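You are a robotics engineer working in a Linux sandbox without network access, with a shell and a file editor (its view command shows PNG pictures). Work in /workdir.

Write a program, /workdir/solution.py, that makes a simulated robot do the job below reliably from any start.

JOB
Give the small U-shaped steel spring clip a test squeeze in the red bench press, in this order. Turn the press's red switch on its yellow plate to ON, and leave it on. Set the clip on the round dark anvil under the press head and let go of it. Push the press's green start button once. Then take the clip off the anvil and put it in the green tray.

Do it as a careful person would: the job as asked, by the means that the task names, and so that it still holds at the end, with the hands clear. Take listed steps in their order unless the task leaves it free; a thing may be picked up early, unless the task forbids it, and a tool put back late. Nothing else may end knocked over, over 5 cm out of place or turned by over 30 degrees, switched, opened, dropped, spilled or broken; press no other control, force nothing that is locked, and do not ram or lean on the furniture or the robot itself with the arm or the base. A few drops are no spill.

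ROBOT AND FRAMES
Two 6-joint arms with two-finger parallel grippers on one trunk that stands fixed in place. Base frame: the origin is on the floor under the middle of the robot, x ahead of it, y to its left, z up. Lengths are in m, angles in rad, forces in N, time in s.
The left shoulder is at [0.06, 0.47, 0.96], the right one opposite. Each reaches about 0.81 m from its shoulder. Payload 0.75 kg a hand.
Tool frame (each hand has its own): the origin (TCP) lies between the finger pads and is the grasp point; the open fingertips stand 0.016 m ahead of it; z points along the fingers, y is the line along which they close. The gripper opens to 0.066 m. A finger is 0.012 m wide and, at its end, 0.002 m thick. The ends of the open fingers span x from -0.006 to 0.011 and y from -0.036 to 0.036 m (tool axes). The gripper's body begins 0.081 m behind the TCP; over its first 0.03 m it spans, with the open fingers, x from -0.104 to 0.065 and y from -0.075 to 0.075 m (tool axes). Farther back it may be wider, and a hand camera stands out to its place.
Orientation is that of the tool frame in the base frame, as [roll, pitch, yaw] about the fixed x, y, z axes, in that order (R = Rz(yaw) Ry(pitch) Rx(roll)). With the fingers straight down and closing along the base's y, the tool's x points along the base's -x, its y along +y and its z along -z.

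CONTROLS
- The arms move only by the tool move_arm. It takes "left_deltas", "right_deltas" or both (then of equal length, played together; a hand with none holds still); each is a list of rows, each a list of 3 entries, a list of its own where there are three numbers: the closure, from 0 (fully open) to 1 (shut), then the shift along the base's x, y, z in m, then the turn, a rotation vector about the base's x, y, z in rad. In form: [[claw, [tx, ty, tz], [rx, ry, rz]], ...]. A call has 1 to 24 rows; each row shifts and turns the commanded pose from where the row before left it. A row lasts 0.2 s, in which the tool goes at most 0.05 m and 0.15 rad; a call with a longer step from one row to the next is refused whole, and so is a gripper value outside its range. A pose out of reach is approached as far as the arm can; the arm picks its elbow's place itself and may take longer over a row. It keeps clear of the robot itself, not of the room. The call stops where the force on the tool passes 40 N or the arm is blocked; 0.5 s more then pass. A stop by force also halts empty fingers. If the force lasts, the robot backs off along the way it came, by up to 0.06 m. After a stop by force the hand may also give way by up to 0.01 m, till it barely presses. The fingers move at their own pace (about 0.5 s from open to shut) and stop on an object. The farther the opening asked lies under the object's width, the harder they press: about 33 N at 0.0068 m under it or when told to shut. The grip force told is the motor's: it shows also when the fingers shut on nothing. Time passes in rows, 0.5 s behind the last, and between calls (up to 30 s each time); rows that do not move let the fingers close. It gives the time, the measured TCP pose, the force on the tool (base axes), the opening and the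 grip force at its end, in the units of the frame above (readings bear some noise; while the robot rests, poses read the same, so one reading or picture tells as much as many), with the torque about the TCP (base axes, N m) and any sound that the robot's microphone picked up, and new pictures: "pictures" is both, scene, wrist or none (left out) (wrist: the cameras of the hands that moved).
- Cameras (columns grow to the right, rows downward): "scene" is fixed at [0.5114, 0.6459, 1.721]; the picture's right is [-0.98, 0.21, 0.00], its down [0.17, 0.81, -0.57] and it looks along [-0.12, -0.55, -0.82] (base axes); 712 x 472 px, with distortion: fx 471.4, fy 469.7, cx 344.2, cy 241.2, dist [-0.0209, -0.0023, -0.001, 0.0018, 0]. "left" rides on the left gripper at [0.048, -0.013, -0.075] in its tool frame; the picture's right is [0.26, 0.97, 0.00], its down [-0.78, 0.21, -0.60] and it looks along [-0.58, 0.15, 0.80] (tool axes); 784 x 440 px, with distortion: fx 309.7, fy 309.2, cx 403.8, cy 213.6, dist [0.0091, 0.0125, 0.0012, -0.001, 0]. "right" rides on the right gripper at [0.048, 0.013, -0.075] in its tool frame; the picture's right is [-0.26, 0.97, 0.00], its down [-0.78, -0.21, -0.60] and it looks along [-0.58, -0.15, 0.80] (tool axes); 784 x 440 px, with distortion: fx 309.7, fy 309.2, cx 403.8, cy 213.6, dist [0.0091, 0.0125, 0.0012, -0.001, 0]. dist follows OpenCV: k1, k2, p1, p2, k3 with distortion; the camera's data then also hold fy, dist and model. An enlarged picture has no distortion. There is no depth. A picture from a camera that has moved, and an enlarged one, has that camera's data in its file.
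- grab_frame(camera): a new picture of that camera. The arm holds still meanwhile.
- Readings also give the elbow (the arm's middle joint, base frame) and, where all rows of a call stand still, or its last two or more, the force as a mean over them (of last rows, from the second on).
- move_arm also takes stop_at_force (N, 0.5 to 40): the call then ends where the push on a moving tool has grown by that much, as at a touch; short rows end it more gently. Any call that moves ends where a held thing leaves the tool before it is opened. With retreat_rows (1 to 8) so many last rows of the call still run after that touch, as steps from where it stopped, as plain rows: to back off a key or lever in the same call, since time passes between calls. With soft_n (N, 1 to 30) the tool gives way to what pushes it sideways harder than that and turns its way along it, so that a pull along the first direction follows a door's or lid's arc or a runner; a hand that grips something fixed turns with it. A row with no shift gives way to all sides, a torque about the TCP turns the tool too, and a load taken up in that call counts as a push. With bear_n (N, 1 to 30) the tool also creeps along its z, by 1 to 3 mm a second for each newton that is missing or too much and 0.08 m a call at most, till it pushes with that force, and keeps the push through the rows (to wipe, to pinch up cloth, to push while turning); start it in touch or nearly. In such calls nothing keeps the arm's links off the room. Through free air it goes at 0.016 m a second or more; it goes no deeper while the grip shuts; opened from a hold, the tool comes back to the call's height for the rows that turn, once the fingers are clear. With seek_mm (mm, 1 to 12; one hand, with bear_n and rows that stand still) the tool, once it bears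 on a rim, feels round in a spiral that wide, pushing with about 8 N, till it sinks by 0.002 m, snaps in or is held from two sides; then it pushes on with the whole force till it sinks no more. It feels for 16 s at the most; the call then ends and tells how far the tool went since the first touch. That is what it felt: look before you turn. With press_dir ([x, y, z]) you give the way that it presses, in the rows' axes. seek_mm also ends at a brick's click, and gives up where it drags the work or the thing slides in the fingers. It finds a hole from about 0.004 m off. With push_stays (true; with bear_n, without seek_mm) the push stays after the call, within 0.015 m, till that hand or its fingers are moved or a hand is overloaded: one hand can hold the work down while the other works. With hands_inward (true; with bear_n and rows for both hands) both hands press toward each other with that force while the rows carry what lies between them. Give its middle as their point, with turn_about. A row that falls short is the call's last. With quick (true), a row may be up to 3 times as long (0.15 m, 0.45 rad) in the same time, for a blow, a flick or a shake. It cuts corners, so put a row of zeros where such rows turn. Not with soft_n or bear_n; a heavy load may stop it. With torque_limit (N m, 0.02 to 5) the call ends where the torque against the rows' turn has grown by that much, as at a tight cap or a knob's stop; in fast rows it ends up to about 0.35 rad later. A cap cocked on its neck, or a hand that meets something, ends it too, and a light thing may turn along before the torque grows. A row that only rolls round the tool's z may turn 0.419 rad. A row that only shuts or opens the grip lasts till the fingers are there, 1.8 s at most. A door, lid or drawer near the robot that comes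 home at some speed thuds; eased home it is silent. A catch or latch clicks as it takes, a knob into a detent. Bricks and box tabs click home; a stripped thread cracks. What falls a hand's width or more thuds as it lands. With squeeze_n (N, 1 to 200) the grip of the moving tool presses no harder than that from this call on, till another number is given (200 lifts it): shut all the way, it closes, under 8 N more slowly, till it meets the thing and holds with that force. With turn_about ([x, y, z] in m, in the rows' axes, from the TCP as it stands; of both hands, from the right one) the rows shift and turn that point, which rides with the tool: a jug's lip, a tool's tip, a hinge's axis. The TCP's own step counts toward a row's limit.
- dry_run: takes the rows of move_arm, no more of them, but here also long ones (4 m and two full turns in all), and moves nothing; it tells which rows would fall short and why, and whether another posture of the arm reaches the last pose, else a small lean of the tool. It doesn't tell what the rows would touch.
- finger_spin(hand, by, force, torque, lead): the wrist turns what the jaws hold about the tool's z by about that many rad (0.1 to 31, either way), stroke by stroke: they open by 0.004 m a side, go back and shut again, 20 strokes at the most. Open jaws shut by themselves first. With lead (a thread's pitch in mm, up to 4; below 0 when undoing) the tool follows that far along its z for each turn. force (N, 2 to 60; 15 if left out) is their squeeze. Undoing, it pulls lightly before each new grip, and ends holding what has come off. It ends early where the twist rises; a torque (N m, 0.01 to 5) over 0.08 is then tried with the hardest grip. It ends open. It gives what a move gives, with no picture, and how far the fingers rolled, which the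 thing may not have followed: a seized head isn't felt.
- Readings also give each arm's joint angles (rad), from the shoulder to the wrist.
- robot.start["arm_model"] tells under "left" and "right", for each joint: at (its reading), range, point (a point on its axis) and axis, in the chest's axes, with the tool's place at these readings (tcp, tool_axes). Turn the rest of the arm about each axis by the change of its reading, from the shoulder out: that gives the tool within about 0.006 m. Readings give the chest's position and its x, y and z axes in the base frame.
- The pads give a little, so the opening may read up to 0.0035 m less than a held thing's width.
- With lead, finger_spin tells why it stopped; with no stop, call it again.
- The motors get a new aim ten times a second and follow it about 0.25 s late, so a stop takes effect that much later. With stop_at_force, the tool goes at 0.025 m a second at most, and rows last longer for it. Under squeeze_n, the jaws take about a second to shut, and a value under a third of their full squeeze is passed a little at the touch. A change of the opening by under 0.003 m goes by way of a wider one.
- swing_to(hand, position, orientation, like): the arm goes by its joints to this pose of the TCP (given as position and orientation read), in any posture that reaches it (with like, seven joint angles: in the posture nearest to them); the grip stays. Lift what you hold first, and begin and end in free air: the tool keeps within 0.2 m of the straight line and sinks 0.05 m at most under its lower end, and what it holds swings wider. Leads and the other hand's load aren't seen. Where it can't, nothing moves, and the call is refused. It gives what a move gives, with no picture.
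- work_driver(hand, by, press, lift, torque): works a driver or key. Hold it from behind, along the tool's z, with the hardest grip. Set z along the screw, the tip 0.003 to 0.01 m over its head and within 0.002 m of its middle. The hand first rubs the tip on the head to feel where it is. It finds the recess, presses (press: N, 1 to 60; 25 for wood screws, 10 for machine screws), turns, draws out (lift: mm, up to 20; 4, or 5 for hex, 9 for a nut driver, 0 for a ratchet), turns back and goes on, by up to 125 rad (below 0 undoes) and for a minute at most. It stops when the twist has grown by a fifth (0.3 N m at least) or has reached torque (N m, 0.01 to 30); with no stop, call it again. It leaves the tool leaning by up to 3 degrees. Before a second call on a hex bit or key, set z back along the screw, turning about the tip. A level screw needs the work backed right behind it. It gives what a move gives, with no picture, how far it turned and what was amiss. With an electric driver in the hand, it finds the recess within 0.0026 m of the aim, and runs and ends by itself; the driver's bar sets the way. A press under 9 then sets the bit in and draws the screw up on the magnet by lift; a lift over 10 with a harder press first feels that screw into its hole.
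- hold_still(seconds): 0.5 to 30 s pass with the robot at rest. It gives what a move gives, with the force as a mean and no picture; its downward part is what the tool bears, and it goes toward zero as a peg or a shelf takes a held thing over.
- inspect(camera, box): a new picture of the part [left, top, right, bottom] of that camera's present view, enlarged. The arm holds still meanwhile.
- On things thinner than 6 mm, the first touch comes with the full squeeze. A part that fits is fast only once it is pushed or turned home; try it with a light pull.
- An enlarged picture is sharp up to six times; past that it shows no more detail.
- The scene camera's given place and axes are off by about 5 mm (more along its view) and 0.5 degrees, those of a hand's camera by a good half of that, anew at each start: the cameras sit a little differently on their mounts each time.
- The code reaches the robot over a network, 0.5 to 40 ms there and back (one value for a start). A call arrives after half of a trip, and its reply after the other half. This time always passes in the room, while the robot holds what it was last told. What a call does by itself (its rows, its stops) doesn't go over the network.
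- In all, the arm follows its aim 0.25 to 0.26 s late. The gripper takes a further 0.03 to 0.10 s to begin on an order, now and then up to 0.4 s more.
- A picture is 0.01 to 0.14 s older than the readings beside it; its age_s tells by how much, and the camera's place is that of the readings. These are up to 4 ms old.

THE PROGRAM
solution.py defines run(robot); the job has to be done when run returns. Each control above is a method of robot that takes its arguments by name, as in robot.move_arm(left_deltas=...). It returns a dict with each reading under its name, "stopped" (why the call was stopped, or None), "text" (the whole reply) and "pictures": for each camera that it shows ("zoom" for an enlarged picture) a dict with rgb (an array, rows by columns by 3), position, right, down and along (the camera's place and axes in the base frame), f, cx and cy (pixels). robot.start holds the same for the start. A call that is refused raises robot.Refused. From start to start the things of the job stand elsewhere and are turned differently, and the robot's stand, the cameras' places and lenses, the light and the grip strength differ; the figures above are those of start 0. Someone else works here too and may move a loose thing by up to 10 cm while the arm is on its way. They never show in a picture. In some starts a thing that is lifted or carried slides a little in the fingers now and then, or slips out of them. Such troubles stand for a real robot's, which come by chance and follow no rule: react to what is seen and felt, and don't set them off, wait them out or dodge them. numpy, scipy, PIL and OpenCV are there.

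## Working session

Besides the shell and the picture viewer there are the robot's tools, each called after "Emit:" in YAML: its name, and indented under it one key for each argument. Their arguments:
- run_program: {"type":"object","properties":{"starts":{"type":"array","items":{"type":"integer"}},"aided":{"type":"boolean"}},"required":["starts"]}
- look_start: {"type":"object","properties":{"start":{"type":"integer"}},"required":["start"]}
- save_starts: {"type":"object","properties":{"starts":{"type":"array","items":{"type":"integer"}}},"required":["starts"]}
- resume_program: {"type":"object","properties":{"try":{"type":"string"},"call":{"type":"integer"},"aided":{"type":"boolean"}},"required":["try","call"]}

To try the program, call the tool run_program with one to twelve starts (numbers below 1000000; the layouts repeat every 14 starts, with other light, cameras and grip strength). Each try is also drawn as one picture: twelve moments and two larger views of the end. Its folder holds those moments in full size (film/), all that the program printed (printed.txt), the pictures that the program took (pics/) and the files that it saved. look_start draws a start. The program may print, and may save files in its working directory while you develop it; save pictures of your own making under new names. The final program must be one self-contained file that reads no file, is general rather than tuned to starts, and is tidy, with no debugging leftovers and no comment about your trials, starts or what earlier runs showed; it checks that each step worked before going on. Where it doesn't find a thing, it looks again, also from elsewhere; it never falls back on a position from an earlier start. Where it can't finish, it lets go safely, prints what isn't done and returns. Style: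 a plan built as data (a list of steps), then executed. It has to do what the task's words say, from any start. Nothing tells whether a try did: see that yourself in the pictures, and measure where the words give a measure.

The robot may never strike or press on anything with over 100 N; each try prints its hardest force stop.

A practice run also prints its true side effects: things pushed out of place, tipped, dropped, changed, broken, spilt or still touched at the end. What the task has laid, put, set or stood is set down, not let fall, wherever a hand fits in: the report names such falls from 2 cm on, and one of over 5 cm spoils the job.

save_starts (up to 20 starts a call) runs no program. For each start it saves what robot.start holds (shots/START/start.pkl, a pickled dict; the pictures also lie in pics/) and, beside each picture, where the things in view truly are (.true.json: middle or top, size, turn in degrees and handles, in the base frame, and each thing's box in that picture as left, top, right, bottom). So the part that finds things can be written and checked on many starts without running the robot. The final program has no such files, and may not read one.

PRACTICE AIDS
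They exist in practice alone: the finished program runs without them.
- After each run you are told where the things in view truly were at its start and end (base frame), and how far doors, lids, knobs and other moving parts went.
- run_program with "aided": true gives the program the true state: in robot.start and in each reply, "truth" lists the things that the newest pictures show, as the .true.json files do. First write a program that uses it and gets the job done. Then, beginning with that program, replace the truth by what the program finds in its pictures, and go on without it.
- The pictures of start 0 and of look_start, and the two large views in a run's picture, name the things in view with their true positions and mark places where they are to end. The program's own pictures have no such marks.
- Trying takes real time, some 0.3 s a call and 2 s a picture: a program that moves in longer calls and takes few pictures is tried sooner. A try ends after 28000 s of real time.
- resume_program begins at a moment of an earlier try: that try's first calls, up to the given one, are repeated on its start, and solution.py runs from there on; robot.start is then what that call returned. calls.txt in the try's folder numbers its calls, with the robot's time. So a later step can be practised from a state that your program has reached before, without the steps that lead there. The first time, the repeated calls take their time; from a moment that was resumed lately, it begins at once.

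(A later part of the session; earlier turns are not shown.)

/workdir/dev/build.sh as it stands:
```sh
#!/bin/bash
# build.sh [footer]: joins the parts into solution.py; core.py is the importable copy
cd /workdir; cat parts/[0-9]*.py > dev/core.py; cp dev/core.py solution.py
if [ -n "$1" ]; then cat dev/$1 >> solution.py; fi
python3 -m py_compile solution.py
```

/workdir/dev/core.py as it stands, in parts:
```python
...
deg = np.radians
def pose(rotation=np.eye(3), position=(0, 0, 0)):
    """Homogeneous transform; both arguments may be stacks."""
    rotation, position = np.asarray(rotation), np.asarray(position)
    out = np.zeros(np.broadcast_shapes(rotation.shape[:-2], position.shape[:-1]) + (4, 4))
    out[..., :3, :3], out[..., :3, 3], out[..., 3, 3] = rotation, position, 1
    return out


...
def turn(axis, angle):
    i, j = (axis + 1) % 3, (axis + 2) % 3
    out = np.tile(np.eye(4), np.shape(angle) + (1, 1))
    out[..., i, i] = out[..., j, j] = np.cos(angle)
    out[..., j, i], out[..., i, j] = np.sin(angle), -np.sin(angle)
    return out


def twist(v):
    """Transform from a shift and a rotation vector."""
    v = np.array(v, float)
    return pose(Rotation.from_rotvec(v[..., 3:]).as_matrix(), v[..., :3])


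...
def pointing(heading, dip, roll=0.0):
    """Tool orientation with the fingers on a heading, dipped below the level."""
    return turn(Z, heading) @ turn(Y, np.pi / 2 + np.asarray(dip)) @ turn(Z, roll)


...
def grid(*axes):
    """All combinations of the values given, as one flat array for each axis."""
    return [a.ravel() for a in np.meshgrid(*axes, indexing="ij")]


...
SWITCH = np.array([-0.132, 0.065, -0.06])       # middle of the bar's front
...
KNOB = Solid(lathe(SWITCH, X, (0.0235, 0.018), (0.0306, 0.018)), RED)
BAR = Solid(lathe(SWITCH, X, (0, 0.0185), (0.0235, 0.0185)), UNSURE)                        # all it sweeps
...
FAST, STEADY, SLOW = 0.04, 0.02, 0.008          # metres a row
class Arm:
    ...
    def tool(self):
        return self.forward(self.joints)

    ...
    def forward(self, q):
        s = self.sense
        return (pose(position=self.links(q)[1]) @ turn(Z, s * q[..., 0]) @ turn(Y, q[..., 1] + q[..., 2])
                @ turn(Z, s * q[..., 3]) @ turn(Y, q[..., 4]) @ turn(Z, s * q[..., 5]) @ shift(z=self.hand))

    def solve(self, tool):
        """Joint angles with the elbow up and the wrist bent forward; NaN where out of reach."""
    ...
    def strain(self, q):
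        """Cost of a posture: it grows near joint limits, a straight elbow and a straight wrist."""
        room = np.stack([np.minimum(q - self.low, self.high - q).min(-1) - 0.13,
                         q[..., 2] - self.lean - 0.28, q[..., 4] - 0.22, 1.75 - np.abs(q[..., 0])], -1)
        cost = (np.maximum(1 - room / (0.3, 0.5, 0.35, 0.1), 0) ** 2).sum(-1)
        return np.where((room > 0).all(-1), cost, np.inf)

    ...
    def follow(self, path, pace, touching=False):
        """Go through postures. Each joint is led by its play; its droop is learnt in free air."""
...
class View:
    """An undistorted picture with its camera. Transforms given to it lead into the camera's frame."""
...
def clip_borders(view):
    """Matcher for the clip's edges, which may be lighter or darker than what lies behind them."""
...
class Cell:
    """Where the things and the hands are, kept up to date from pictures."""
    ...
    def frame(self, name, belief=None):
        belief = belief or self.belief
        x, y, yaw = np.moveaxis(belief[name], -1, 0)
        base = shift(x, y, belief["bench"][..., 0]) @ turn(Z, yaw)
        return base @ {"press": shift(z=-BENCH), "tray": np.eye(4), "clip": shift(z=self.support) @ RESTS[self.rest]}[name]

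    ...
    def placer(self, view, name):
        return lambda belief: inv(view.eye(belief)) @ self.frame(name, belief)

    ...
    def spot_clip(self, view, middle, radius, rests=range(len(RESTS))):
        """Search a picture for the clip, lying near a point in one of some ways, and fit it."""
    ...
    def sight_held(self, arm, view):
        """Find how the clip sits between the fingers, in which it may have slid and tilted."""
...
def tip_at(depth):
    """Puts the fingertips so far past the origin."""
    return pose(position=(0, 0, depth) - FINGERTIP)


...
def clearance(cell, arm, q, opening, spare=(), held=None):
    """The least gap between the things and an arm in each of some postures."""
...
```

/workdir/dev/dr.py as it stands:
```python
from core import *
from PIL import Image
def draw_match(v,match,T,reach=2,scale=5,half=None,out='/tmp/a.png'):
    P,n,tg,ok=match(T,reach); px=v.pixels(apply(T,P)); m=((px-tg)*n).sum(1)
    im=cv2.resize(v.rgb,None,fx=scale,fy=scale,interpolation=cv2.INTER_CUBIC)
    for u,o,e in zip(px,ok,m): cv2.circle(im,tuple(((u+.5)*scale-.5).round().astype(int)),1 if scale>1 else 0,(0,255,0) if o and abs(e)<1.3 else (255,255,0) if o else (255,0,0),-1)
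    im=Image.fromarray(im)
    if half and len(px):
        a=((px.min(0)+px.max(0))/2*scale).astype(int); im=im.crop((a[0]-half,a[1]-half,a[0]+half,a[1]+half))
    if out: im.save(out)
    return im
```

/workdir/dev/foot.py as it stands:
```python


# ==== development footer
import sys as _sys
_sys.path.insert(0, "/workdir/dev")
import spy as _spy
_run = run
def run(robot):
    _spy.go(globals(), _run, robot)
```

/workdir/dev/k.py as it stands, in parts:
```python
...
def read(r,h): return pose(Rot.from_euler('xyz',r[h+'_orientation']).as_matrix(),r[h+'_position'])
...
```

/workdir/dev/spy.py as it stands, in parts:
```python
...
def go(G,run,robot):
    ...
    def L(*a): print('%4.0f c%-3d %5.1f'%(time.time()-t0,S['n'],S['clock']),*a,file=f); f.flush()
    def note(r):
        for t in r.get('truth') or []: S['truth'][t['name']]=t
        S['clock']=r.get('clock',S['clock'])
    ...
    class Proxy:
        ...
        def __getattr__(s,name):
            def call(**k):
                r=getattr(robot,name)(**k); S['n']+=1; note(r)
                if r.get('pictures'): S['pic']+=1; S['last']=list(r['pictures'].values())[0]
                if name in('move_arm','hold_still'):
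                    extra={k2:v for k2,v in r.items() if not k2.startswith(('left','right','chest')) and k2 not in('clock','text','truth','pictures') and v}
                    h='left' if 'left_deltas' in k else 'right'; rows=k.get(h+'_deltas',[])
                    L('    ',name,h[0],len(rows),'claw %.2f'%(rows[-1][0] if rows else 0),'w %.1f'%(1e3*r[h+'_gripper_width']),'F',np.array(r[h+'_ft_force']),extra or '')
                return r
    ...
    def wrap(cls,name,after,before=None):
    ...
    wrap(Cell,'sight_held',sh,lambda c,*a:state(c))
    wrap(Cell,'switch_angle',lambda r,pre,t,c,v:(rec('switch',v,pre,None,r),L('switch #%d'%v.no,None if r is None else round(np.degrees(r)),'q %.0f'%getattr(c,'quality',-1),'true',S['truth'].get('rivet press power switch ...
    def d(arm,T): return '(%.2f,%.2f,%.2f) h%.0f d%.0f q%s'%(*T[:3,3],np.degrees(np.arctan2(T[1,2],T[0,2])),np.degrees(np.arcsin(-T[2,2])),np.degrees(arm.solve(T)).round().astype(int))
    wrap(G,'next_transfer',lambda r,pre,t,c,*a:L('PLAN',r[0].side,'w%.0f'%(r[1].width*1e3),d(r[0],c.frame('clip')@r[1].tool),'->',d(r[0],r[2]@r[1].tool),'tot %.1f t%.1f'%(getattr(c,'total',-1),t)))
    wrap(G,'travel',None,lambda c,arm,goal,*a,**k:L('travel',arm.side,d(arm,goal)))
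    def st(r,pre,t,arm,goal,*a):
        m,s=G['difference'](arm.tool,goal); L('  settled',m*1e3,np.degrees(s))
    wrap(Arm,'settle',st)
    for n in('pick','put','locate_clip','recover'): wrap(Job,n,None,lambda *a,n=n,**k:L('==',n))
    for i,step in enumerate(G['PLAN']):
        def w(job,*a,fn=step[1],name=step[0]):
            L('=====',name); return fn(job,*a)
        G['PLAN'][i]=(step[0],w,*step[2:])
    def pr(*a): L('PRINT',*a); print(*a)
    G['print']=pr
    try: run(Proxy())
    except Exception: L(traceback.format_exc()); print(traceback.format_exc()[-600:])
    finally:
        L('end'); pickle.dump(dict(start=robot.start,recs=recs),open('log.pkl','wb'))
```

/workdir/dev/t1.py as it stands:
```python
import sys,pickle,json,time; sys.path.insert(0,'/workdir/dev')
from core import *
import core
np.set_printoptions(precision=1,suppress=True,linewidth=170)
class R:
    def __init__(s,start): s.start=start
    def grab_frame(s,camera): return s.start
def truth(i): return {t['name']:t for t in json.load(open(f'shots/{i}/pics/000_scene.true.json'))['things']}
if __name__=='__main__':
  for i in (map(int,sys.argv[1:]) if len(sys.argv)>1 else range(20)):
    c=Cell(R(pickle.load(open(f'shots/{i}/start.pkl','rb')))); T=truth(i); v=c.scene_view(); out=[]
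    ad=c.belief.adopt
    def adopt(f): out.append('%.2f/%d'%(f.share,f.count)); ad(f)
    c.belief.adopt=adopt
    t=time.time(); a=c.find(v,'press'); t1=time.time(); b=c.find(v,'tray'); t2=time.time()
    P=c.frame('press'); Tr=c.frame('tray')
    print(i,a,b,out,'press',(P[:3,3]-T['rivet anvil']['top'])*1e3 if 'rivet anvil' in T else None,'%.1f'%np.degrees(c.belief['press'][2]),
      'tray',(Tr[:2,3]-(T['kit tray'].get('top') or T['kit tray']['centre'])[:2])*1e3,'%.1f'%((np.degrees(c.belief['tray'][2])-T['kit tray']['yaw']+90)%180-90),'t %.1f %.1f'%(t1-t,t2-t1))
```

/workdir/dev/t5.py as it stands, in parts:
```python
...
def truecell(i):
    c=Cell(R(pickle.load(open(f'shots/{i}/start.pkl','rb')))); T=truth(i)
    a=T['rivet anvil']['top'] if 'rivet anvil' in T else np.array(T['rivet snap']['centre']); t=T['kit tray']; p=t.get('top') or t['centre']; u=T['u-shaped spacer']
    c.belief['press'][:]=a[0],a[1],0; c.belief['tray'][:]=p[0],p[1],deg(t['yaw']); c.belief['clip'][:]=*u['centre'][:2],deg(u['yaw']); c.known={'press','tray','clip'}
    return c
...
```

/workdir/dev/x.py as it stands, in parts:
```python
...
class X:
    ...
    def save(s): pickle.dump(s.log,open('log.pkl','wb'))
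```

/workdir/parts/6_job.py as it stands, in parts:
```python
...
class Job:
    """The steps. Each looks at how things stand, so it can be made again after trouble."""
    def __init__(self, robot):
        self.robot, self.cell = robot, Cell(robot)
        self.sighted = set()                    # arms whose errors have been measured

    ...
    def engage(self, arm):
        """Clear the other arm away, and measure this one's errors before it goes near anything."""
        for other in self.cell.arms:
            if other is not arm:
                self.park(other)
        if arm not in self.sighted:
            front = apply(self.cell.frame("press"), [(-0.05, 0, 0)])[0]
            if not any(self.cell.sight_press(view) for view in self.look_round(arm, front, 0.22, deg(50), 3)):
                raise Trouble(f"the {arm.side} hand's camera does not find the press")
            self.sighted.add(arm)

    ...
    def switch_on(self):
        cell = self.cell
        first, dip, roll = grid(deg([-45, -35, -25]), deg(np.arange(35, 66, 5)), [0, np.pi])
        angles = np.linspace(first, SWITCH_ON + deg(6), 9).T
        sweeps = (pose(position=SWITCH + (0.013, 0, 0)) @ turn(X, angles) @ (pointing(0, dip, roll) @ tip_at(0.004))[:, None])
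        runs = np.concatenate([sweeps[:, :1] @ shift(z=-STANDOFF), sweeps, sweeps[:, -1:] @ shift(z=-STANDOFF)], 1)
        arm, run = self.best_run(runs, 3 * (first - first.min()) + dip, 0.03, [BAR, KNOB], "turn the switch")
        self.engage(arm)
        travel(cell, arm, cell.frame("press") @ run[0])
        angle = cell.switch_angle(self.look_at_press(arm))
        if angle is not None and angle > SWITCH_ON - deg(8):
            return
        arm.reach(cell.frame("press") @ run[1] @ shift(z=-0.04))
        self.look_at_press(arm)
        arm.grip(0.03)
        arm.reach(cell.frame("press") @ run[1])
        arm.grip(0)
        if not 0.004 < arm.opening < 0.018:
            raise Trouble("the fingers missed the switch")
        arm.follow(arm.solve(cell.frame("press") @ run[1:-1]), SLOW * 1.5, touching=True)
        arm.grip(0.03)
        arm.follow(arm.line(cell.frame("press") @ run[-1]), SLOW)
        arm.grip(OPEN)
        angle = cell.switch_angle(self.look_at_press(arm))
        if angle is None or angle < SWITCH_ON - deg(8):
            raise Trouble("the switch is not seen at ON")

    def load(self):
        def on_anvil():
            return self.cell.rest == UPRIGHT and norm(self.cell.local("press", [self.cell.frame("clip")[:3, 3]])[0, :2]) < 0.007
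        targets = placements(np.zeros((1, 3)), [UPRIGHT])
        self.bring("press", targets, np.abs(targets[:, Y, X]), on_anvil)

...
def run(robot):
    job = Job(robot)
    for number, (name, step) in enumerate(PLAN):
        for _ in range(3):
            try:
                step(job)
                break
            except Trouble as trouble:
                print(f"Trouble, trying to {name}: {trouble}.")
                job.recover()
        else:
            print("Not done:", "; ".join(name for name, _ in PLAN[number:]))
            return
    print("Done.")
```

```bash
cd /workdir; tail -n +18 runs/008_start0/log.txt | cut -c1-260
```

```text
  43 c10   10.5 ===== turn the switch to ON
  43 c10   10.5 travel right (0.30,-0.22,1.12) h15 d50 q[ 61 -21 109 -31  65  53]
  47 c11   23.7      move_arm r 10 claw 0.00 w 66.0 F [0.7 0.3 6.2] 
  48 c12   24.4      move_arm r 1 claw 0.00 w 66.0 F [-3.3 -7.  -8.5] 
  48 c12   24.4   settled [ 1.6 -2.2 -1.6] [ 0.1 -0.1 -0.5]
  51 c13   24.4 press #6 True ['0.38/346', '0.92/353'] moved [  1.1 -15.9  -2.1] [ 1.  2. -3.] dq [-1.7 -0.6  0.2  1.7  1.2  1.2] lens [-1.5  0.1 -1.9] t1.1
  51 c13   24.4 travel right (0.32,-0.07,0.94) h-30 d27 q[  77   38   78  -58   93 -112]
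  58 c14   30.7      move_arm r 17 claw 0.00 w 66.0 F [ -4.  -14.2  -3.8] 
  62 c15   34.5      move_arm r 16 claw 0.00 w 66.0 F [ -2.6 -17.2   1. ] 
  63 c16   35.2      move_arm r 1 claw 0.00 w 66.0 F [ 2.5 19.4 -4.3] 
  64 c17   36.0      move_arm r 1 claw 0.00 w 66.0 F [-0.7  0.6 -7.1] 
  65 c18   36.7      move_arm r 1 claw 0.00 w 66.0 F [ 4.  20.1 -4.2] 
  65 c18   36.7   settled [-0.3  2.4  1. ] [-0.2  0.2 -0.3]
  69 c19   36.7 press #7 True ['0.89/178', '0.89/178'] moved [-3.6  2.3  2.2] [ 0.4 -1.6  0.8] dq [-0.7 -0.4  0.2  0.8  1.7  2.5] lens [-1.5  0.1 -1.8] t0.9
  69 c19   36.7 switch #7 -44 q 138 true 0.0
  73 c20   39.7      move_arm r 6 claw 0.00 w 66.0 F [-1.3  2.3  4.8] 
  74 c21   40.5      move_arm r 1 claw 0.00 w 66.0 F [ -3.7 -17.2   2.3] 
  75 c22   41.3      move_arm r 1 claw 0.00 w 66.0 F [ 4.9 14.9 -5.2] 
  76 c23   42.2      move_arm r 1 claw 0.00 w 66.0 F [ 0.5  1.4 -7.4] 
  77 c24   42.9      move_arm r 1 claw 0.00 w 66.0 F [ 3.7 18.9 -5.9] 
  78 c25   43.6      move_arm r 1 claw 0.00 w 66.0 F [ 1.9 -1.2 -7.4] 
  78 c25   43.6   settled [ 1.6 -0.1 -1.7] [0.3 0.1 0. ]
  81 c26   43.6 press #8 True ['0.81/192', '0.81/192'] moved [-0.  -0.1 -0.4] [ 0.  -0.  -0.1] dq [-0.7 -0.4  0.2  0.8  1.8  2.6] lens [-1.5  0.  -1.8] t0.9
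  83 c27   46.4      move_arm r 4 claw 0.55 w 29.8 F [ 1.7  0.8 -7.4] 
  85 c28   48.3      move_arm r 7 claw 0.55 w 29.8 F [-0.6  4.3  3.7] 
  86 c29   49.1      move_arm r 1 claw 0.55 w 29.8 F [ -3.1 -13.5   2.5] 
  86 c30   49.8      move_arm r 1 claw 0.55 w 29.8 F [-0.3  3.1  5.4] 
  87 c31   50.6      move_arm r 1 claw 0.55 w 29.8 F [3.1 7.4 1.2] 
  88 c32   51.3      move_arm r 1 claw 0.55 w 29.8 F [-1.4 -3.6 -4.3] 
  89 c33   52.0      move_arm r 1 claw 0.55 w 29.8 F [ 5.9 16.9 -7. ] 
  89 c33   52.0   settled [1.5 1.5 2.9] [ 0.6 -0.6 -0.1]
  91 c34   53.8      move_arm r 4 claw 1.00 w 11.1 F [ 4.2 15.7 -3.1] 
 102 c35   59.2      move_arm r 24 claw 1.00 w 11.1 F [ 8.  20.2 -6.2] 
 109 c36   63.8      move_arm r 23 claw 1.00 w 11.1 F [ 5.1  1.9 -0.6] {'stopped': 'stopped in row 21 (right hand): the force on the tool passed its limit at 40 N (the readings are from after the stop); the commanded pose is now the measured one', 'stops so fa
 109 c36   63.8 PRINT Trouble, trying to turn the switch to ON: the right arm was stopped: stopped in row 21 (right hand): the force on the tool passed its limit at 40 N (the readings are from after the stop); the commanded pose is now the measured one.
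 109 c36   63.8 == recover
 111 c37   65.6      move_arm r 4 claw 0.00 w 65.6 F [-2.  -2.7 -1.5] {'stops so far': '1, the hardest at 40 N'}
 111 c37   65.6 ===== turn the switch to ON
 111 c37   65.6 travel right (0.32,-0.07,0.94) h-31 d27 q[  78   38   78  -58   93 -112]
 118 c38   69.6      move_arm r 9 claw 0.00 w 65.6 F [ 6.9 10.5 -1.9] {'stops so far': '1, the hardest at 40 N'}
 122 c39   72.6      move_arm r 12 claw 0.00 w 65.6 F [ -0.4 -15.3   0.5] {'stops so far': '1, the hardest at 40 N'}
 124 c40   73.7      move_arm r 3 claw 0.00 w 65.6 F [ -3.5 -15.8   0.8] {'stops so far': '1, the hardest at 40 N'}
 124 c40   73.7   settled [-0.1 -0.8  1.8] [ 0.5  0.  -0.3]
 127 c41   73.7 press #9 True ['0.89/167', '0.89/167'] moved [-0.2  0.   0.5] [-0.  -0.1  0. ] dq [-0.6 -0.4  0.2  0.7  1.8  2.6] lens [-1.5  0.2 -2.4] t0.9
 127 c41   73.7 switch #9 24 q 117 true 71.8
 131 c42   76.5      move_arm r 5 claw 0.00 w 65.6 F [ 4.2 18.8 -4.7] {'stops so far': '1, the hardest at 40 N'}
 132 c43   77.3      move_arm r 1 claw 0.00 w 65.6 F [ 4.6 15.1 -6.1] {'stops so far': '1, the hardest at 40 N'}
 132 c43   77.3   settled [0.7 0.6 0.4] [ 0.3 -0.  -0.3]
 134 c44   77.3 press #10 True ['0.84/186', '0.84/186'] moved [-0.1  0.4  0.1] [0.1 0.  0. ] dq [-0.6 -0.4  0.1  0.7  1.9  2.6] lens [-1.5  0.2 -2.4] t0.6
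 136 c45   79.6      move_arm r 4 claw 0.55 w 29.9 F [ 3.   8.6 -4.1] {'stops so far': '1, the hardest at 40 N'}
 139 c46   81.5      move_arm r 7 claw 0.55 w 31.9 F [-19.4   5.8  16.3] {'stops so far': '1, the hardest at 40 N'}
 141 c47   82.9      move_arm r 3 claw 0.55 w 35.2 F [-0.2 -1.7  0.2] {'stopped': 'stopped in row 3 (right hand): the force on the tool passed its limit at 44 N (the readings are from after the stop); the commanded pose is now the measured one', 'stops so far'
 141 c47   82.9 PRINT Trouble, trying to turn the switch to ON: the right arm was stopped: stopped in row 3 (right hand): the force on the tool passed its limit at 44 N (the readings are from after the stop); the commanded pose is now the measured one.
 141 c47   82.9 == recover
 143 c48   84.5      move_arm r 4 claw 0.00 w 66.2 F [-1.5 -3.3  0.9] {'stops so far': '2, the hardest at 44 N'}
 143 c48   84.5 ===== turn the switch to ON
 143 c48   84.5 travel right (0.32,-0.07,0.94) h-31 d27 q[  78   38   78  -58   93 -112]
 147 c49   86.7      move_arm r 4 claw 0.00 w 66.2 F [ -2.5 -16.3   0.6] {'stops so far': '2, the hardest at 44 N'}
 148 c50   87.4      move_arm r 1 claw 0.00 w 66.2 F [ 3.4 18.  -4.9] {'stops so far': '2, the hardest at 44 N'}
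 148 c50   87.4   settled [-0.8 -0.6  0.4] [-0.   0.5 -0. ]
 150 c51   87.4 press #11 True ['0.86/173', '0.86/173'] moved [ 0.2 -0.3 -0.5] [-0.  0. -0.] dq [-0.6 -0.4  0.1  0.8  1.9  2.6] lens [-1.5 -0.  -1.5] t0.5
 150 c51   87.4 switch #11 34 q 111 true 78.2
 153 c52   89.8      move_arm r 5 claw 0.00 w 66.2 F [ 4.4 17.7 -4.1] {'stops so far': '2, the hardest at 44 N'}
 154 c53   90.5      move_arm r 1 claw 0.00 w 66.2 F [ -2.7 -16.7   2.4] {'stops so far': '2, the hardest at 44 N'}
 155 c54   91.2      move_arm r 1 claw 0.00 w 66.2 F [ 2.8 12.   0.2] {'stops so far': '2, the hardest at 44 N'}
 156 c55   92.0      move_arm r 1 claw 0.00 w 66.2 F [ 0.5 -5.2 -6.4] {'stops so far': '2, the hardest at 44 N'}
 157 c56   92.7      move_arm r 1 claw 0.00 w 66.2 F [ 3.7 17.7 -3.1] {'stops so far': '2, the hardest at 44 N'}
 157 c56   92.7   settled [-0.3 -0.3  1.3] [ 0.1  0.1 -0.2]
 159 c57   92.7 press #12 True ['0.84/186', '0.83/186'] moved [ 0.1 -0.1  0.1] [ 0.   0.  -0.1] dq [-0.6 -0.4  0.1  0.8  1.9  2.7] lens [-1.5 -0.1 -1.4] t0.6
 161 c58   95.0      move_arm r 4 claw 0.55 w 29.9 F [ 3.4 17.5 -5.5] {'stops so far': '2, the hardest at 44 N'}
 163 c59   96.8      move_arm r 6 claw 0.55 w 31.5 F [-18.   13.6  13.5] {'heard': 'click', 'stops so far': '2, the hardest at 44 N'}
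 165 c60   98.0      move_arm r 3 claw 0.55 w 33.0 F [ 1.7  5.  -0.5] {'stopped': 'stopped in row 3 (right hand): the force on the tool passed its limit at 40 N (the readings are from after the stop); the commanded pose is now the measured one', 'stops so far'
 165 c60   98.0 PRINT Trouble, trying to turn the switch to ON: the right arm was stopped: stopped in row 3 (right hand): the force on the tool passed its limit at 40 N (the readings are from after the stop); the commanded pose is now the measured one.
 165 c60   98.0 == recover
 167 c61   99.5      move_arm r 4 claw 0.00 w 65.9 F [0.7 2.4 0.1] {'stops so far': '3, the hardest at 44 N'}
 167 c61   99.5 PRINT Not done: turn the switch to ON; set the clip on the anvil; push the start button; put the clip in the tray; clear the hands
 167 c61   99.5 end
```

View /workdir/runs/008_start0/film.png

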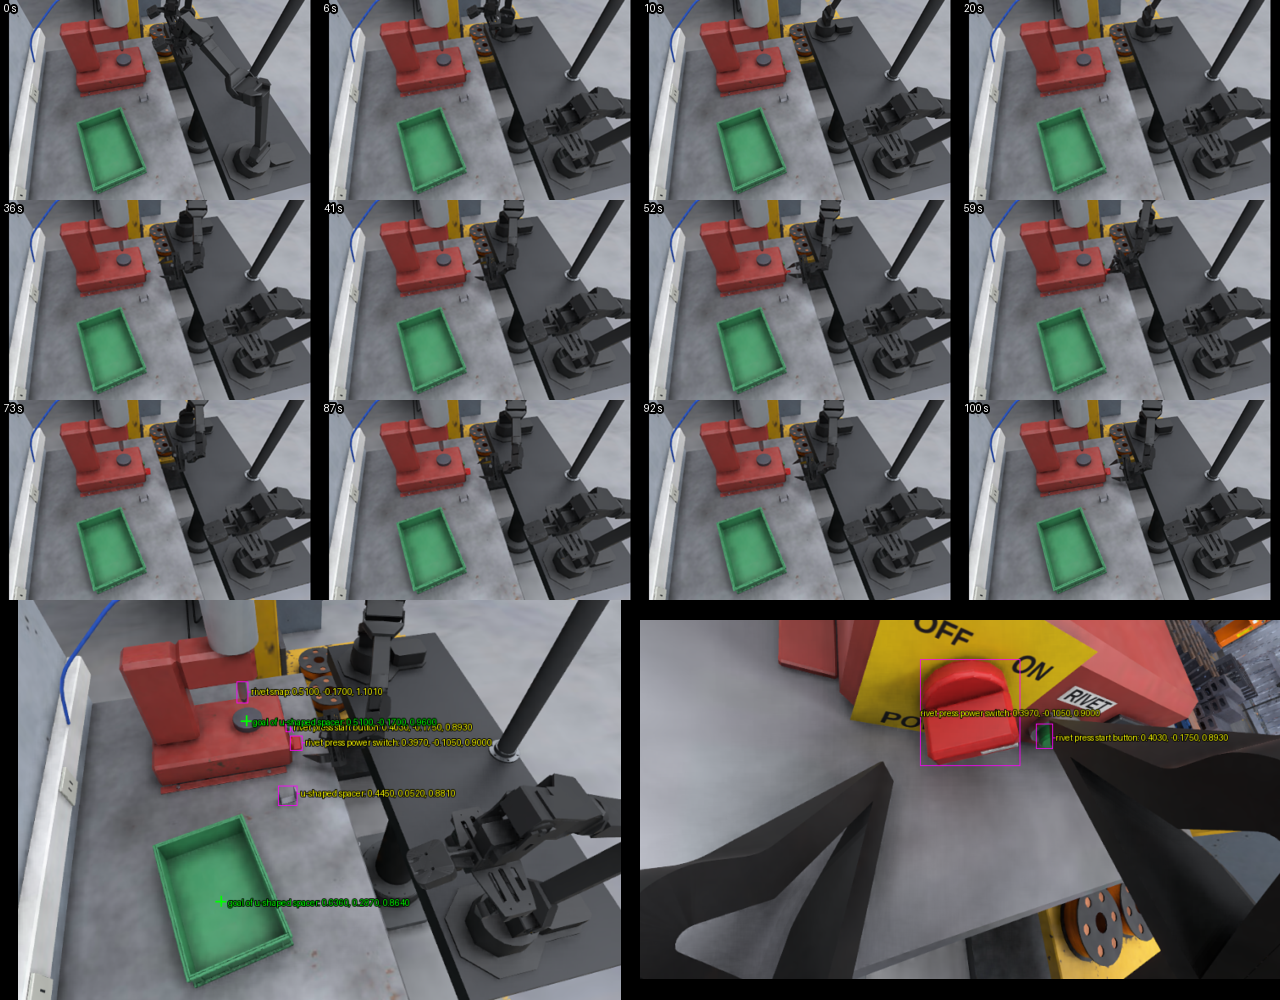

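```bash
cd /workdir; cat > dev/t7.py <<'E'
from t5 import *
for i in map(int,sys.argv[1:]):
    c=truecell(i); print('start',i,c.belief['press'][:2]*100)
    for arm in c.arms:
      for first,dip,roll in zip(*grid(deg([-45,-25]), deg([25,35,45,55,65]), [0, np.pi])):
        angles=np.linspace(first,deg(51),9); T=c.frame('press')@pose(position=SWITCH + (0.013, 0, 0)) @ turn(X, angles) @ pointing(0, dip, roll) @ tip_at(0.004)
        q=arm.solve(T); s=arm.strain(q)
        if np.isfinite(s).all() and np.abs(np.diff(q,axis=0)).max()<1: print(arm.side[0],np.degrees([first,dip,roll]).round(),'s%.1f'%s.max(),'cl',(clearance(c,arm,q,0.03,[BAR,KNOB])*1e3).round()[::2],'q4',np.degrees(q[::4,3]).round(),'q5',np.degrees(q[::2,4]).round())
E
python3 dev/t7.py 0 5; cat runs/008_start0/calls.txt | sed -n 33,37p
```

```text
start 0 [ 51. -17.]
r [-45.  25. 180.] s0.0 cl [-14. -17. -13. -17. -12.] q4 [ -77.  -87. -123.] q5 [79. 67. 57. 52. 55.]
r [-45.  35. 180.] s0.0 cl [ 4.  7. 14.  6.  2.] q4 [ -66.  -75. -134.] q5 [82. 66. 50. 39. 43.]
r [-45.  45. 180.] s0.2 cl [15. 15. 15. 15. 12.] q4 [ -57.  -59. -149.] q5 [87. 68. 46. 26. 30.]
r [-25.  25. 180.] s0.0 cl [-17. -14. -16. -17. -12.] q4 [ -78.  -93. -123.] q5 [69. 61. 54. 51. 55.]
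r [-25.  35. 180.] s0.0 cl [ 7. 12. 10.  5.  2.] q4 [ -66.  -83. -134.] q5 [69. 56. 44. 38. 43.]
r [-25.  45. 180.] s0.2 cl [15. 15. 15. 15. 12.] q4 [ -54.  -66. -149.] q5 [71. 54. 37. 24. 30.]
start 5 [ 61. -22.]
r [-45.  25. 180.] s0.0 cl [-14. -17. -13. -17. -12.] q4 [ -86. -100. -144.] q5 [68. 56. 46. 41. 46.]
r [-45.  35. 180.] s0.3 cl [ 4.  7. 14.  6.  2.] q4 [ -73.  -82. -159.] q5 [71. 55. 38. 27. 34.]
r [-45.  65.   0.] s0.4 cl [15. 15. 15. 15.  6.] q4 [-47. -19.  94.] q5 [97. 74. 49. 25. 27.]
r [-25.  25. 180.] s0.0 cl [-17. -14. -16. -17. -12.] q4 [ -88. -107. -144.] q5 [58. 49. 43. 41. 46.]
r [-25.  35. 180.] s0.3 cl [ 7. 12. 10.  5.  2.] q4 [ -72.  -92. -159.] q5 [58. 45. 32. 26. 34.]
r [-25.  65.   0.] s0.3 cl [15. 15. 15. 15.  6.] q4 [-36. -10.  94.] q5 [78. 58. 38. 22. 27.]
33 52.0 s move_arm
34 53.8 s move_arm
35 59.2 s move_arm
36 63.8 s move_arm
37 65.6 s move_arm
```

```bash
cd /workdir; python3 - <<'E'
p='dev/spy.py'; s=open(p).read()
s=s.replace("    for n in('pick',","""    moves=[]
    def fo(r,pre,t,arm,path,pace,touching=False):
        aim=np.atleast_2d(path)[-1]-arm.belief[arm.side]; moves.append(dict(side=arm.side,aim=aim,c0=pre[0],r0=pre[1],c1=arm.command,r1=arm.reading,touching=touching,n=S['n']))
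        if touching: L('   touch err',np.degrees(aim-arm.reading),G['difference'](arm.tool,arm.forward(np.atleast_2d(path)[-1]))[0]*1e3,{k[-9:]:v.get('now') for k,v in S['truth'].items() if k.startswith('rivet') and 'now' in v})
    wrap(Arm,'follow',fo,lambda arm,*a,**k:(arm.command,arm.reading))
    for n in('pick',""")
s=s.replace("dict(start=robot.start,recs=recs)","dict(start=robot.start,recs=recs,moves=moves,saves=saves)")
s=s.replace("            L('=====',name); return fn(job,*a)","""            L('=====',name); r=job.robot; job.robot=job.cell.robot=None
            for arm in job.cell.arms: arm.robot=None
            saves[S['n']]=(name,dump(job)); job.robot=job.cell.robot=r
            for arm in job.cell.arms: arm.robot=r
            return fn(job,*a)""")
s=s.replace("    for i,step in enumerate(G['PLAN']):","""    saves={}
    def dump(job):
        c=job.cell
        return copy.deepcopy(dict(cell={k:v for k,v in vars(c).items() if k not in('robot','arms','scene','belief')},mean=c.belief.mean,cov=c.belief.cov,
            arms=[{k:v for k,v in vars(a).items() if k not in('robot','belief')} for a in c.arms],job={k:v for k,v in vars(job).items() if k not in('robot','cell')}))
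    import os
    if os.path.exists('/workdir/dev/resume.txt') and robot.start.get('clock',0)>0:
        run_name,call=open('/workdir/dev/resume.txt').read().split(); old=pickle.load(open(f'/workdir/runs/{run_name}/log.pkl','rb')); name,sv=old['saves'][int(call)]
        Proxy.start=old['start']; note(old['start']); note(robot.start); init=Job.__init__
        def init2(job,r):
            init(job,r); c=job.cell; vars(c).update(sv['cell']); c.belief.mean,c.belief.cov=sv['mean'],sv['cov']; vars(job).update(sv['job'])
            for a,v in zip(c.arms,sv['arms']): vars(a).update(v)
        Job.__init__=init2; del G['PLAN'][:[p[0] for p in G['PLAN']].index(name)]; S['n']=int(call); del old
    for i,step in enumerate(G['PLAN']):""")
s=s.replace("dict(start=robot.start,recs","dict(start=Proxy.start,recs")
s=s.replace("""            L('=====',name); r=job.robot; job.robot=job.cell.robot=None
            for arm in job.cell.arms: arm.robot=None
            saves[S['n']]=(name,dump(job)); job.robot=job.cell.robot=r
            for arm in job.cell.arms: arm.robot=r
""","""            L('=====',name); saves[S['n']]=(name,dump(job))
""")
s=s.replace("('clock','text','truth','pictures')","('clock','text','truth','pictures','stops so far')")
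open(p,'w').write(s)
p='parts/6_job.py'; s=open(p).read()
s=s.replace("self.sighted = set()                    # arms","self.sighted = set()                    # sides of the arms").replace("if arm not in self.sighted","if arm.side not in self.sighted").replace("self.sighted.add(arm)","self.sighted.add(arm.side)")
s=s.replace('''        arm.follow(arm.solve(cell.frame("press") @ run[1:-1]), SLOW * 1.5, touching=True)
''','''        for tool in run[2:-1]:
            arm.follow(arm.solve(cell.frame("press") @ tool), STEADY, touching=True)
''')
s=s.replace("for _ in range(3):\n            try:","for _ in range(1):\n            try:")
open(p,'w').write(s)
E
dev/build.sh foot.py
```

```text
(no output)
```

Emit:
run_program:
  starts: [0,1]
  aided: true

```text
start 0: the program ran to its end; ended at 58 s after 32 calls; force stops 1, the hardest at 40 N; side effects: none; picture: runs/009_start0/film.png
truly, at the start (base frame, m): rivet press power switch middle [0.397, -0.105, 0.9], turned to 0.0 degrees (shut 0.0, open 90.0); u-shaped spacer middle [0.445, 0.052, 0.881], turned 97.0 degrees; rivet anvil top [0.51, -0.17, 0.96], turned -90.0 degrees; rivet press start button middle [0.403, -0.175, 0.893], slid to -0.0 (shut 0.0, open 0.004); kit tray top [0.636, 0.287, 0.864], turned 101.0 degrees; rivet snap middle [0.51, -0.17, 1.101], slid to 0.0 (shut 0.0, open 0.054)
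truly, at the end (base frame, m): rivet press power switch middle [0.397, -0.105, 0.9], turned to 70.5 degrees (shut 0.0, open 90.0); u-shaped spacer middle [0.445, 0.052, 0.881], turned 97.0 degrees; rivet anvil top [0.51, -0.17, 0.96], turned -90.0 degrees; rivet press start button middle [0.403, -0.175, 0.893], slid to -0.0 (shut 0.0, open 0.004); kit tray top [0.636, 0.287, 0.864], turned 101.0 degrees; hinge leaves drawer middle [0.488, -0.1, 0.701], slid to 0.0 (shut 0.0, open 0.368); rivet snap middle [0.51, -0.17, 1.101], slid to 0.0 (shut 0.0, open 0.054); u bolts drawer middle [0.488, -0.1, 0.537], slid to 0.0 (shut 0.0, open 0.368)
truly, parts that move: rivet press power switch turns from 0 (shut) to 90 (open) degrees: 0 at the start, 0 to 70.5 on the way, 70.5 at the end; rivet press start button slides from 0 (shut) to 4 (open) mm: -0 at the start, -0 to -0 on the way, -0 at the end; rivet snap slides from 0 (shut) to 54 (open) mm: 0 at the start, 0 to 0 on the way, 0 at the end; hinge leaves drawer slides from 0 (shut) to 368 (open) mm: 0 at the start, 0 to 0 on the way, 0 at the end; u bolts drawer slides from 0 (shut) to 368 (open) mm: 0 at the start, 0 to 0 on the way, 0 at the end
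Trouble, trying to turn the switch to ON: the right arm was stopped: stopped in row 8 (right hand): the force on the tool passed its limit at 40 N (the readings are from after the stop); the commanded pose is now the measured one.
Not done: turn the switch to ON; set the clip on the anvil; push the start button; put the clip in the tray; clear the hands

start 1: the program ran to its end; ended at 87 s after 46 calls; force stops 0; side effects: none; picture: runs/009_start1/film.png
truly, at the start (base frame, m): rivet press power switch middle [0.297, 0.045, 0.9], turned to 0.0 degrees (shut 0.0, open 90.0); u-shaped spacer middle [0.321, 0.19, 0.881], turned 40.0 degrees; rivet anvil top [0.41, -0.02, 0.96], turned -90.0 degrees; rivet press start button middle [0.303, -0.025, 0.893], slid to -0.0 (shut 0.0, open 0.004); kit tray top [0.565, 0.517, 0.864], turned -57.0 degrees; rivet snap middle [0.41, -0.02, 1.101], slid to 0.0 (shut 0.0, open 0.054)
truly, at the end (base frame, m): rivet press power switch middle [0.297, 0.045, 0.9], turned to 90.0 degrees (shut 0.0, open 90.0); u-shaped spacer middle [0.321, 0.19, 0.881], turned 40.0 degrees; rivet anvil top [0.41, -0.02, 0.96], turned -90.0 degrees; rivet press start button middle [0.303, -0.025, 0.893], slid to -0.0 (shut 0.0, open 0.004); kit tray top [0.565, 0.517, 0.864], turned -57.0 degrees; hinge leaves drawer middle [0.388, 0.05, 0.701], slid to 0.0 (shut 0.0, open 0.368); rivet snap middle [0.41, -0.02, 1.101], slid to 0.0 (shut 0.0, open 0.054); kit tray middle [0.565, 0.517, 0.895], turned -57.0 degrees
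truly, parts that move: rivet press power switch turns from 0 (shut) to 90 (open) degrees: 0 at the start, 0 to 90 on the way, 90 at the end; rivet press start button slides from 0 (shut) to 4 (open) mm: -0 at the start, -0 to -0 on the way, -0 at the end; rivet snap slides from 0 (shut) to 54 (open) mm: 0 at the start, 0 to 0 on the way, 0 at the end; hinge leaves drawer slides from 0 (shut) to 368 (open) mm: 0 at the start, 0 to 0 on the way, 0 at the end; u bolts drawer slides from 0 (shut) to 368 (open) mm: 0 at the start, 0 to 0 on the way, 0 at the end
Trouble, trying to set the clip on the anvil: the clip lies otherwise than was thought.
Not done: set the clip on the anvil; push the start button; put the clip in the tray; clear the hands
```

```bash
cd /workdir; tail -n 22 runs/009_start0/log.txt | cut -c1-200; tail -n +17 runs/009_start1/log.txt | cut -c1-200
```

```text
  87 c21   40.7   settled [-0.2 -0.2 -0.2] [-0.3  0.4 -0. ]
  91 c22   40.7 press #8 True ['0.84/186', '0.84/186'] moved [0.5 0.  0.7] [ 0.1 -0.  -0.1] dq [-0.7 -0.4 -0.   0.8  1.9  2.5] lens [-1.5  0.  -1.8] t0.9
  93 c23   43.6      move_arm r 4 claw 0.55 w 30.0 F [-0.1  1.9  3.9] 
  95 c24   45.3      move_arm r 6 claw 0.55 w 30.0 F [-0.8  3.3  5.6] 
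  95 c24   45.3   settled [ 0.5  0.8 -0. ] [ 0.   0.1 -0.4]
  98 c25   47.1      move_arm r 4 claw 1.00 w 10.9 F [-1.9 -1.9  5.1] 
 101 c26   48.4      move_arm r 4 claw 1.00 w 10.9 F [ 7.  18.8 -6.8] 
 101 c26   48.4    touch err [ 0.1 -0.3  0.7 -0.9 -0.4  0.6] [ 0.1 -0.1  1.1] {'er switch': 12.1, 'rt button': -0.0, 'ivet snap': 0.0}
 104 c27   49.8      move_arm r 4 claw 1.00 w 10.9 F [ 7.9 18.1 -7.4] 
 104 c27   49.8    touch err [ 0.2 -0.2  0.6 -1.   0.   0.7] [-0.1 -0.6  1.1] {'er switch': 24.2, 'rt button': -0.0, 'ivet snap': 0.0}
 106 c28   51.1      move_arm r 4 claw 1.00 w 10.9 F [ 9.9 20.1 -9.2] 
 106 c28   51.1    touch err [ 0.3 -0.2  0.8 -1.7 -0.   1.8] [-0.3 -0.9  1.2] {'er switch': 35.8, 'rt button': -0.0, 'ivet snap': 0.0}
 108 c29   52.5      move_arm r 4 claw 1.00 w 10.9 F [ 13.   21.5 -11.1] 
 108 c29   52.5    touch err [ 0.4 -0.2  1.  -2.4  0.3  2.6] [-0.5 -1.5  1.2] {'er switch': 47.8, 'rt button': -0.0, 'ivet snap': 0.0}
 110 c30   54.2      move_arm r 6 claw 1.00 w 10.9 F [ 16.3  25.  -12.5] 
 110 c30   54.2    touch err [ 0.5 -0.   1.1 -4.   0.9  4.7] [-0.1 -1.9  1. ] {'er switch': 59.3, 'rt button': -0.0, 'ivet snap': 0.0}
 114 c31   56.6      move_arm r 8 claw 1.00 w 10.9 F [ 4.5  3.  -3.2] {'stopped': 'stopped in row 8 (right hand): the force on the tool passed its limit at 40 N (the readings are from after the stop);
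 114 c31   56.6 PRINT Trouble, trying to turn the switch to ON: the right arm was stopped: stopped in row 8 (right hand): the force on the tool passed its limit at 40 N (the readings are from after th
 114 c31   56.6 == recover
 117 c32   58.3      move_arm r 4 claw 0.00 w 65.5 F [1.5 1.4 0.5] 
 117 c32   58.3 PRINT Not done: turn the switch to ON; set the clip on the anvil; push the start button; put the clip in the tray; clear the hands
 117 c32   58.3 end
  27 c11   10.5 find tray #2 True [573.1 527.6 -56.4] t4.9
  27 c11   10.5 == locate_clip
  35 c12   10.5 find tray #3 True [572.2 527.4 123.5] t3.8
  52 c13   10.5 clip #4 None True q 0.66 rest 0 err [-1.   0.5  0. ] yaw -179.9 (true [-89. 210. -79.] 40.0 tilt 0) t11.5
  60 c14   10.5 clip #5 None True q 0.68 rest 0 err [-1.4  0.4  0. ] yaw -179.7 (true [-89. 210. -79.] 40.0 tilt 0) t1.3
  60 c14   10.5 ===== turn the switch to ON
  60 c14   10.5 travel left (0.24,0.02,1.14) h-15 d60 q[ 79  17  57 -27  91  59]
  66 c15   24.9      move_arm l 14 claw 0.00 w 65.9 F [-2.1 13.5 -6.5] 
  67 c16   25.9      move_arm l 2 claw 0.00 w 65.9 F [ -3.8  17.  -10.5] 
  68 c17   26.6      move_arm l 1 claw 0.00 w 65.9 F [ -3.5  18.  -12. ] 
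  68 c17   26.6   settled [-1.9  0.2 -0.4] [ 0.1  0.1 -0.3]
  72 c18   26.6 press #6 True ['0.87/385', '0.87/385'] moved [ 7.6  7.2 -1.1] [-0.8  1.7  1.7] dq [-1.3 -0.2  0.   1.7  0.2  0.8] lens [0.8 2.3 2.5] t1.2
  72 c18   26.6 travel left (0.23,0.08,0.94) h-31 d27 q[ 86   7 131 -95  48   4]
  79 c19   33.8      move_arm l 23 claw 0.00 w 65.9 F [  0.8 -12.8  -6.1] 
  80 c20   34.5      move_arm l 1 claw 0.00 w 65.9 F [ 0.6 -1.1  5. ] 
  80 c20   34.5   settled [ 0.5 -0.8  2.6] [ 0.2 -0.2  0. ]
  86 c21   34.5 press #7 True ['0.89/212', '0.89/212'] moved [0.9 1.1 0.4] [-0.4 -0.2 -0.4] dq [-0.8 -0.4  0.4  1.3  0.5  1.5] lens [0.8 2.3 2.5] t2.3
  86 c21   34.5 switch #7 -42 q 119 true 0.0
  89 c22   37.6      move_arm l 5 claw 0.00 w 65.9 F [-2.  10.9  3.9] 
  90 c23   38.4      move_arm l 1 claw 0.00 w 65.9 F [  3.2 -10.2  -4.1] 
  91 c24   39.1      move_arm l 1 claw 0.00 w 65.9 F [  1.4 -13.6  -7.1] 
  91 c24   39.1   settled [ 0.9 -0.3  0.1] [ 0.1 -0.1  0.4]
  97 c25   39.1 press #8 True ['0.91/216', '0.91/216'] moved [ 0.1 -0.1 -0.3] [-0.1  0.  -0.1] dq [-0.7 -0.4  0.4  1.3  0.5  1.6] lens [0.8 2.3 2.6] t3.2
 101 c26   42.2      move_arm l 4 claw 0.55 w 29.9 F [  0.9 -11.   -7.1] 
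 103 c27   44.1      move_arm l 7 claw 0.55 w 29.9 F [-4.8 10.   4.2] 
 104 c28   45.0      move_arm l 1 claw 0.55 w 29.9 F [  2.  -12.   -8.3] 
 104 c28   45.0   settled [ 0.3 -0.7 -0.5] [-0.2 -0.3  0.2]
 106 c29   46.5      move_arm l 4 claw 1.00 w 10.9 F [  5.1 -14.8  -3.8] 
 109 c30   48.5      move_arm l 7 claw 1.00 w 10.9 F [-3.3 13.9  6.6] 
 109 c30   48.5    touch err [-0.5 -0.4  0.4 -0.5 -1.4  0.8] [ 0.2 -0.7 -0.5] {'er switch': 12.7, 'rt button': -0.0, 'ivet snap': 0.0}
 112 c31   50.2      move_arm l 6 claw 1.00 w 10.9 F [-4.6 11.7  4.7] 
 112 c31   50.2    touch err [-0.5 -0.6  0.3  0.5 -1.7 -0.4] [ 0.2 -0.8 -0.1] {'er switch': 24.5, 'rt button': -0.0, 'ivet snap': 0.0}
 115 c32   51.8      move_arm l 5 claw 1.00 w 10.9 F [-2.3 11.7  3.6] 
 115 c32   51.8    touch err [-0.7 -1.   0.8  0.8 -2.5 -0.1] [ 0.3 -0.8 -0.6] {'er switch': 37.3, 'rt button': -0.0, 'ivet snap': 0.0}
 117 c33   53.2      move_arm l 4 claw 1.00 w 10.9 F [-4.3 10.   3.4] 
 117 c33   53.2    touch err [-0.7 -1.   0.7  1.3 -2.3 -0.8] [ 0.5 -0.8 -0.6] {'er switch': 49.1, 'rt button': -0.0, 'ivet snap': 0.0}
 120 c34   54.5      move_arm l 4 claw 1.00 w 11.0 F [-1.8  9.6  2.6] 
 120 c34   54.5    touch err [-0.7 -1.2  0.7  1.7 -2.3 -0.8] [ 0.6 -0.7 -0.8] {'er switch': 61.4, 'rt button': -0.0, 'ivet snap': 0.0}
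 122 c35   55.9      move_arm l 4 claw 1.00 w 11.1 F [-1.9 10.7  1.6] 
 122 c35   55.9    touch err [-0.6 -1.4  0.9  1.9 -2.5 -1.2] [ 0.6 -0.5 -0.9] {'er switch': 72.8, 'rt button': -0.0, 'ivet snap': 0.0}
 125 c36   57.4      move_arm l 4 claw 1.00 w 11.2 F [0.2 8.8 2.6] 
 125 c36   57.4    touch err [-0.6 -1.4  0.8  2.2 -2.2 -1.4] [ 0.6 -0.2 -1.2] {'er switch': 84.1, 'rt button': -0.0, 'ivet snap': 0.0}
 127 c37   58.8      move_arm l 4 claw 1.00 w 12.0 F [-2.5 14.  -0.1] {'heard': 'click'}
 127 c37   58.8    touch err [-0.5 -1.6  0.9  2.7 -2.3 -4.4] [ 0.8 -0.  -1.2] {'er switch': 90.0, 'rt button': -0.0, 'ivet snap': 0.0}
 128 c38   60.3      move_arm l 4 claw 0.55 w 30.2 F [-2.   4.6  3.4] 
 131 c39   63.1      move_arm l 11 claw 0.55 w 30.2 F [ 0.4 24.3  2.5] 
 133 c40   65.5      move_arm l 4 claw 0.00 w 65.9 F [ 0.   4.8 -0.8] 
 137 c41   65.5 press #9 True ['0.85/158', '0.85/158'] moved [ 0.4 -1.1 -1.5] [-0.2 -0.  -0.2] dq [-0.7 -0.2  0.3  1.3  0.2  1.9] lens [0.8 2.3 2.6] t1.2
 137 c41   65.5 switch #9 44 q 141 true 90.0
 137 c41   65.5 ===== set the clip on the anvil
 148 c41   65.5 PLAN left w44 (0.33,0.20,0.90) h-140 d25 q[  21   32  100   53   92 -139] -> (0.41,-0.02,1.00) h0 d25 q[ 71  37  69 -69  67  98] tot 1.4 t10.8
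 148 c41   65.5 == pick
 148 c41   65.5 travel left (0.37,0.24,0.93) h-140 d25 q[  14   33   90   49  102 -135]
 159 c42   79.6      move_arm l 9 claw 0.00 w 65.9 F [ -0.3 -18.1  -1.7] 
 163 c43   82.8      move_arm l 13 claw 0.00 w 65.9 F [  9.4 -12.1  -0.7] 
 165 c44   85.8      move_arm l 12 claw 0.00 w 65.9 F [13.8 -2.  -1.9] 
 167 c45   87.3      move_arm l 5 claw 0.00 w 65.9 F [-13.2   4.4   2.5] 
 167 c45   87.3   settled [-1.1  0.1  0.3] [ 0.  -0.  -0.2]
 171 c46   87.3 press #10 True ['0.90/70', '0.90/70'] moved [1.3 0.7 1.7] [-0.2 -0.2  0.1] dq [-0.8 -0.3  0.1  1.4  0.4  1.8] lens [0.8 2.2 2.6] t1.2
 172 c46   87.3 clip #10 left True q 0.65 rest 0 err [-23.9  -3.    0. ] yaw -97.5 (true [-89. 210. -79.] 40.0 tilt 0) t0.7
 172 c46   87.3 PRINT Trouble, trying to set the clip on the anvil: the clip lies otherwise than was thought.
 172 c46   87.3 == recover
 172 c46   87.3 PRINT Not done: set the clip on the anvil; push the start button; put the clip in the tray; clear the hands
 172 c46   87.3 end
```

```bash
cd /workdir; cat > dev/replay.py <<'E'
import sys,pickle,time,os; sys.path.insert(0,'/workdir/dev')
from dr import *
import core
np.set_printoptions(precision=1,suppress=True,linewidth=190)
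class R:
    def __init__(s,start): s.start=start
def load(run):
    log=pickle.load(open(f'/workdir/runs/{run}/log.pkl','rb')); log['cell']=Cell(R(log['start'])); return log
def restore(log,rec):
    c=log['cell']; st=rec['state']; c.belief.mean,c.belief.cov=st['mean'].copy(),st['cov'].copy(); c.known=set(st['known']); c.rest,c.support=st['rest'],st['support']
    for a,v in zip(c.arms,st['arms']): vars(a).update(v)
    v=View(rec['pic']); v.hidden=np.unpackbits(rec['hidden'])[:v.hidden.size].reshape(v.hidden.shape).copy(); arm=None
    if rec['side']:
        arm=[a for a in c.arms if a.side==rec['side']][0]; reading=arm.reading; v.tool=arm.lens_error@arm.lens
        v.eye=lambda b: arm.forward(reading+b[arm.side])@inv(v.tool)
    else: v.eye=lambda b: v.told@twist(b['scene'])
    return c,v,arm
def mont(ims,cols,scale=1):
    w=int(max(i.size[0] for i in ims)*scale);h=int(max(i.size[1] for i in ims)*scale)
    M=Image.new('RGB',(w*cols,h*((len(ims)+cols-1)//cols)))
    for k,i in enumerate(ims): M.paste(i.resize((int(i.size[0]*scale),int(i.size[1]*scale)),Image.LANCZOS),((k%cols)*w,(k//cols)*h))
    M.save('/tmp/v.png')
if __name__=='__main__':
    ims=[]
    for spec in sys.argv[1:]:
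        run,nos=spec.split(':'); log=load(run)
        for no in nos.split(','):
            for rec in [r for r in log['recs'] if r['no']==int(no) and r['kind'] in('clip','held')]:
                c,v,arm=restore(log,rec)
                if rec['kind']=='clip': ok=c.spot_clip(v,*rec['args']); T=c.placer(v,'clip')(c.belief)
                else: ok=c.sight_held(arm,v); T=v.tool@arm.held
                print(no,rec['kind'],ok,'q %.2f'%c.quality,'grain %.1f'%v.grain,c.belief['clip']*[1e3,1e3,57.3])
                v.rgb=np.where(v.hidden[...,None]>0,v.rgb*.6+(0,0,60),v.rgb).astype(np.uint8)
                ims.append(Image.fromarray(v.rgb)); ims.append(draw_match(v,clip_borders(v),T,2,3,280,None))
    mont(ims,2 if len(ims)<6 else 4,1 if len(ims)<6 else .62)
E
python3 dev/replay.py 009_start1:5,10
```

```text
5 clip True q 0.68 grain 1.0 [327.4 196.3 220.6]
10 clip True q 0.65 grain 1.4 [297.8 187.8 302.8]
```

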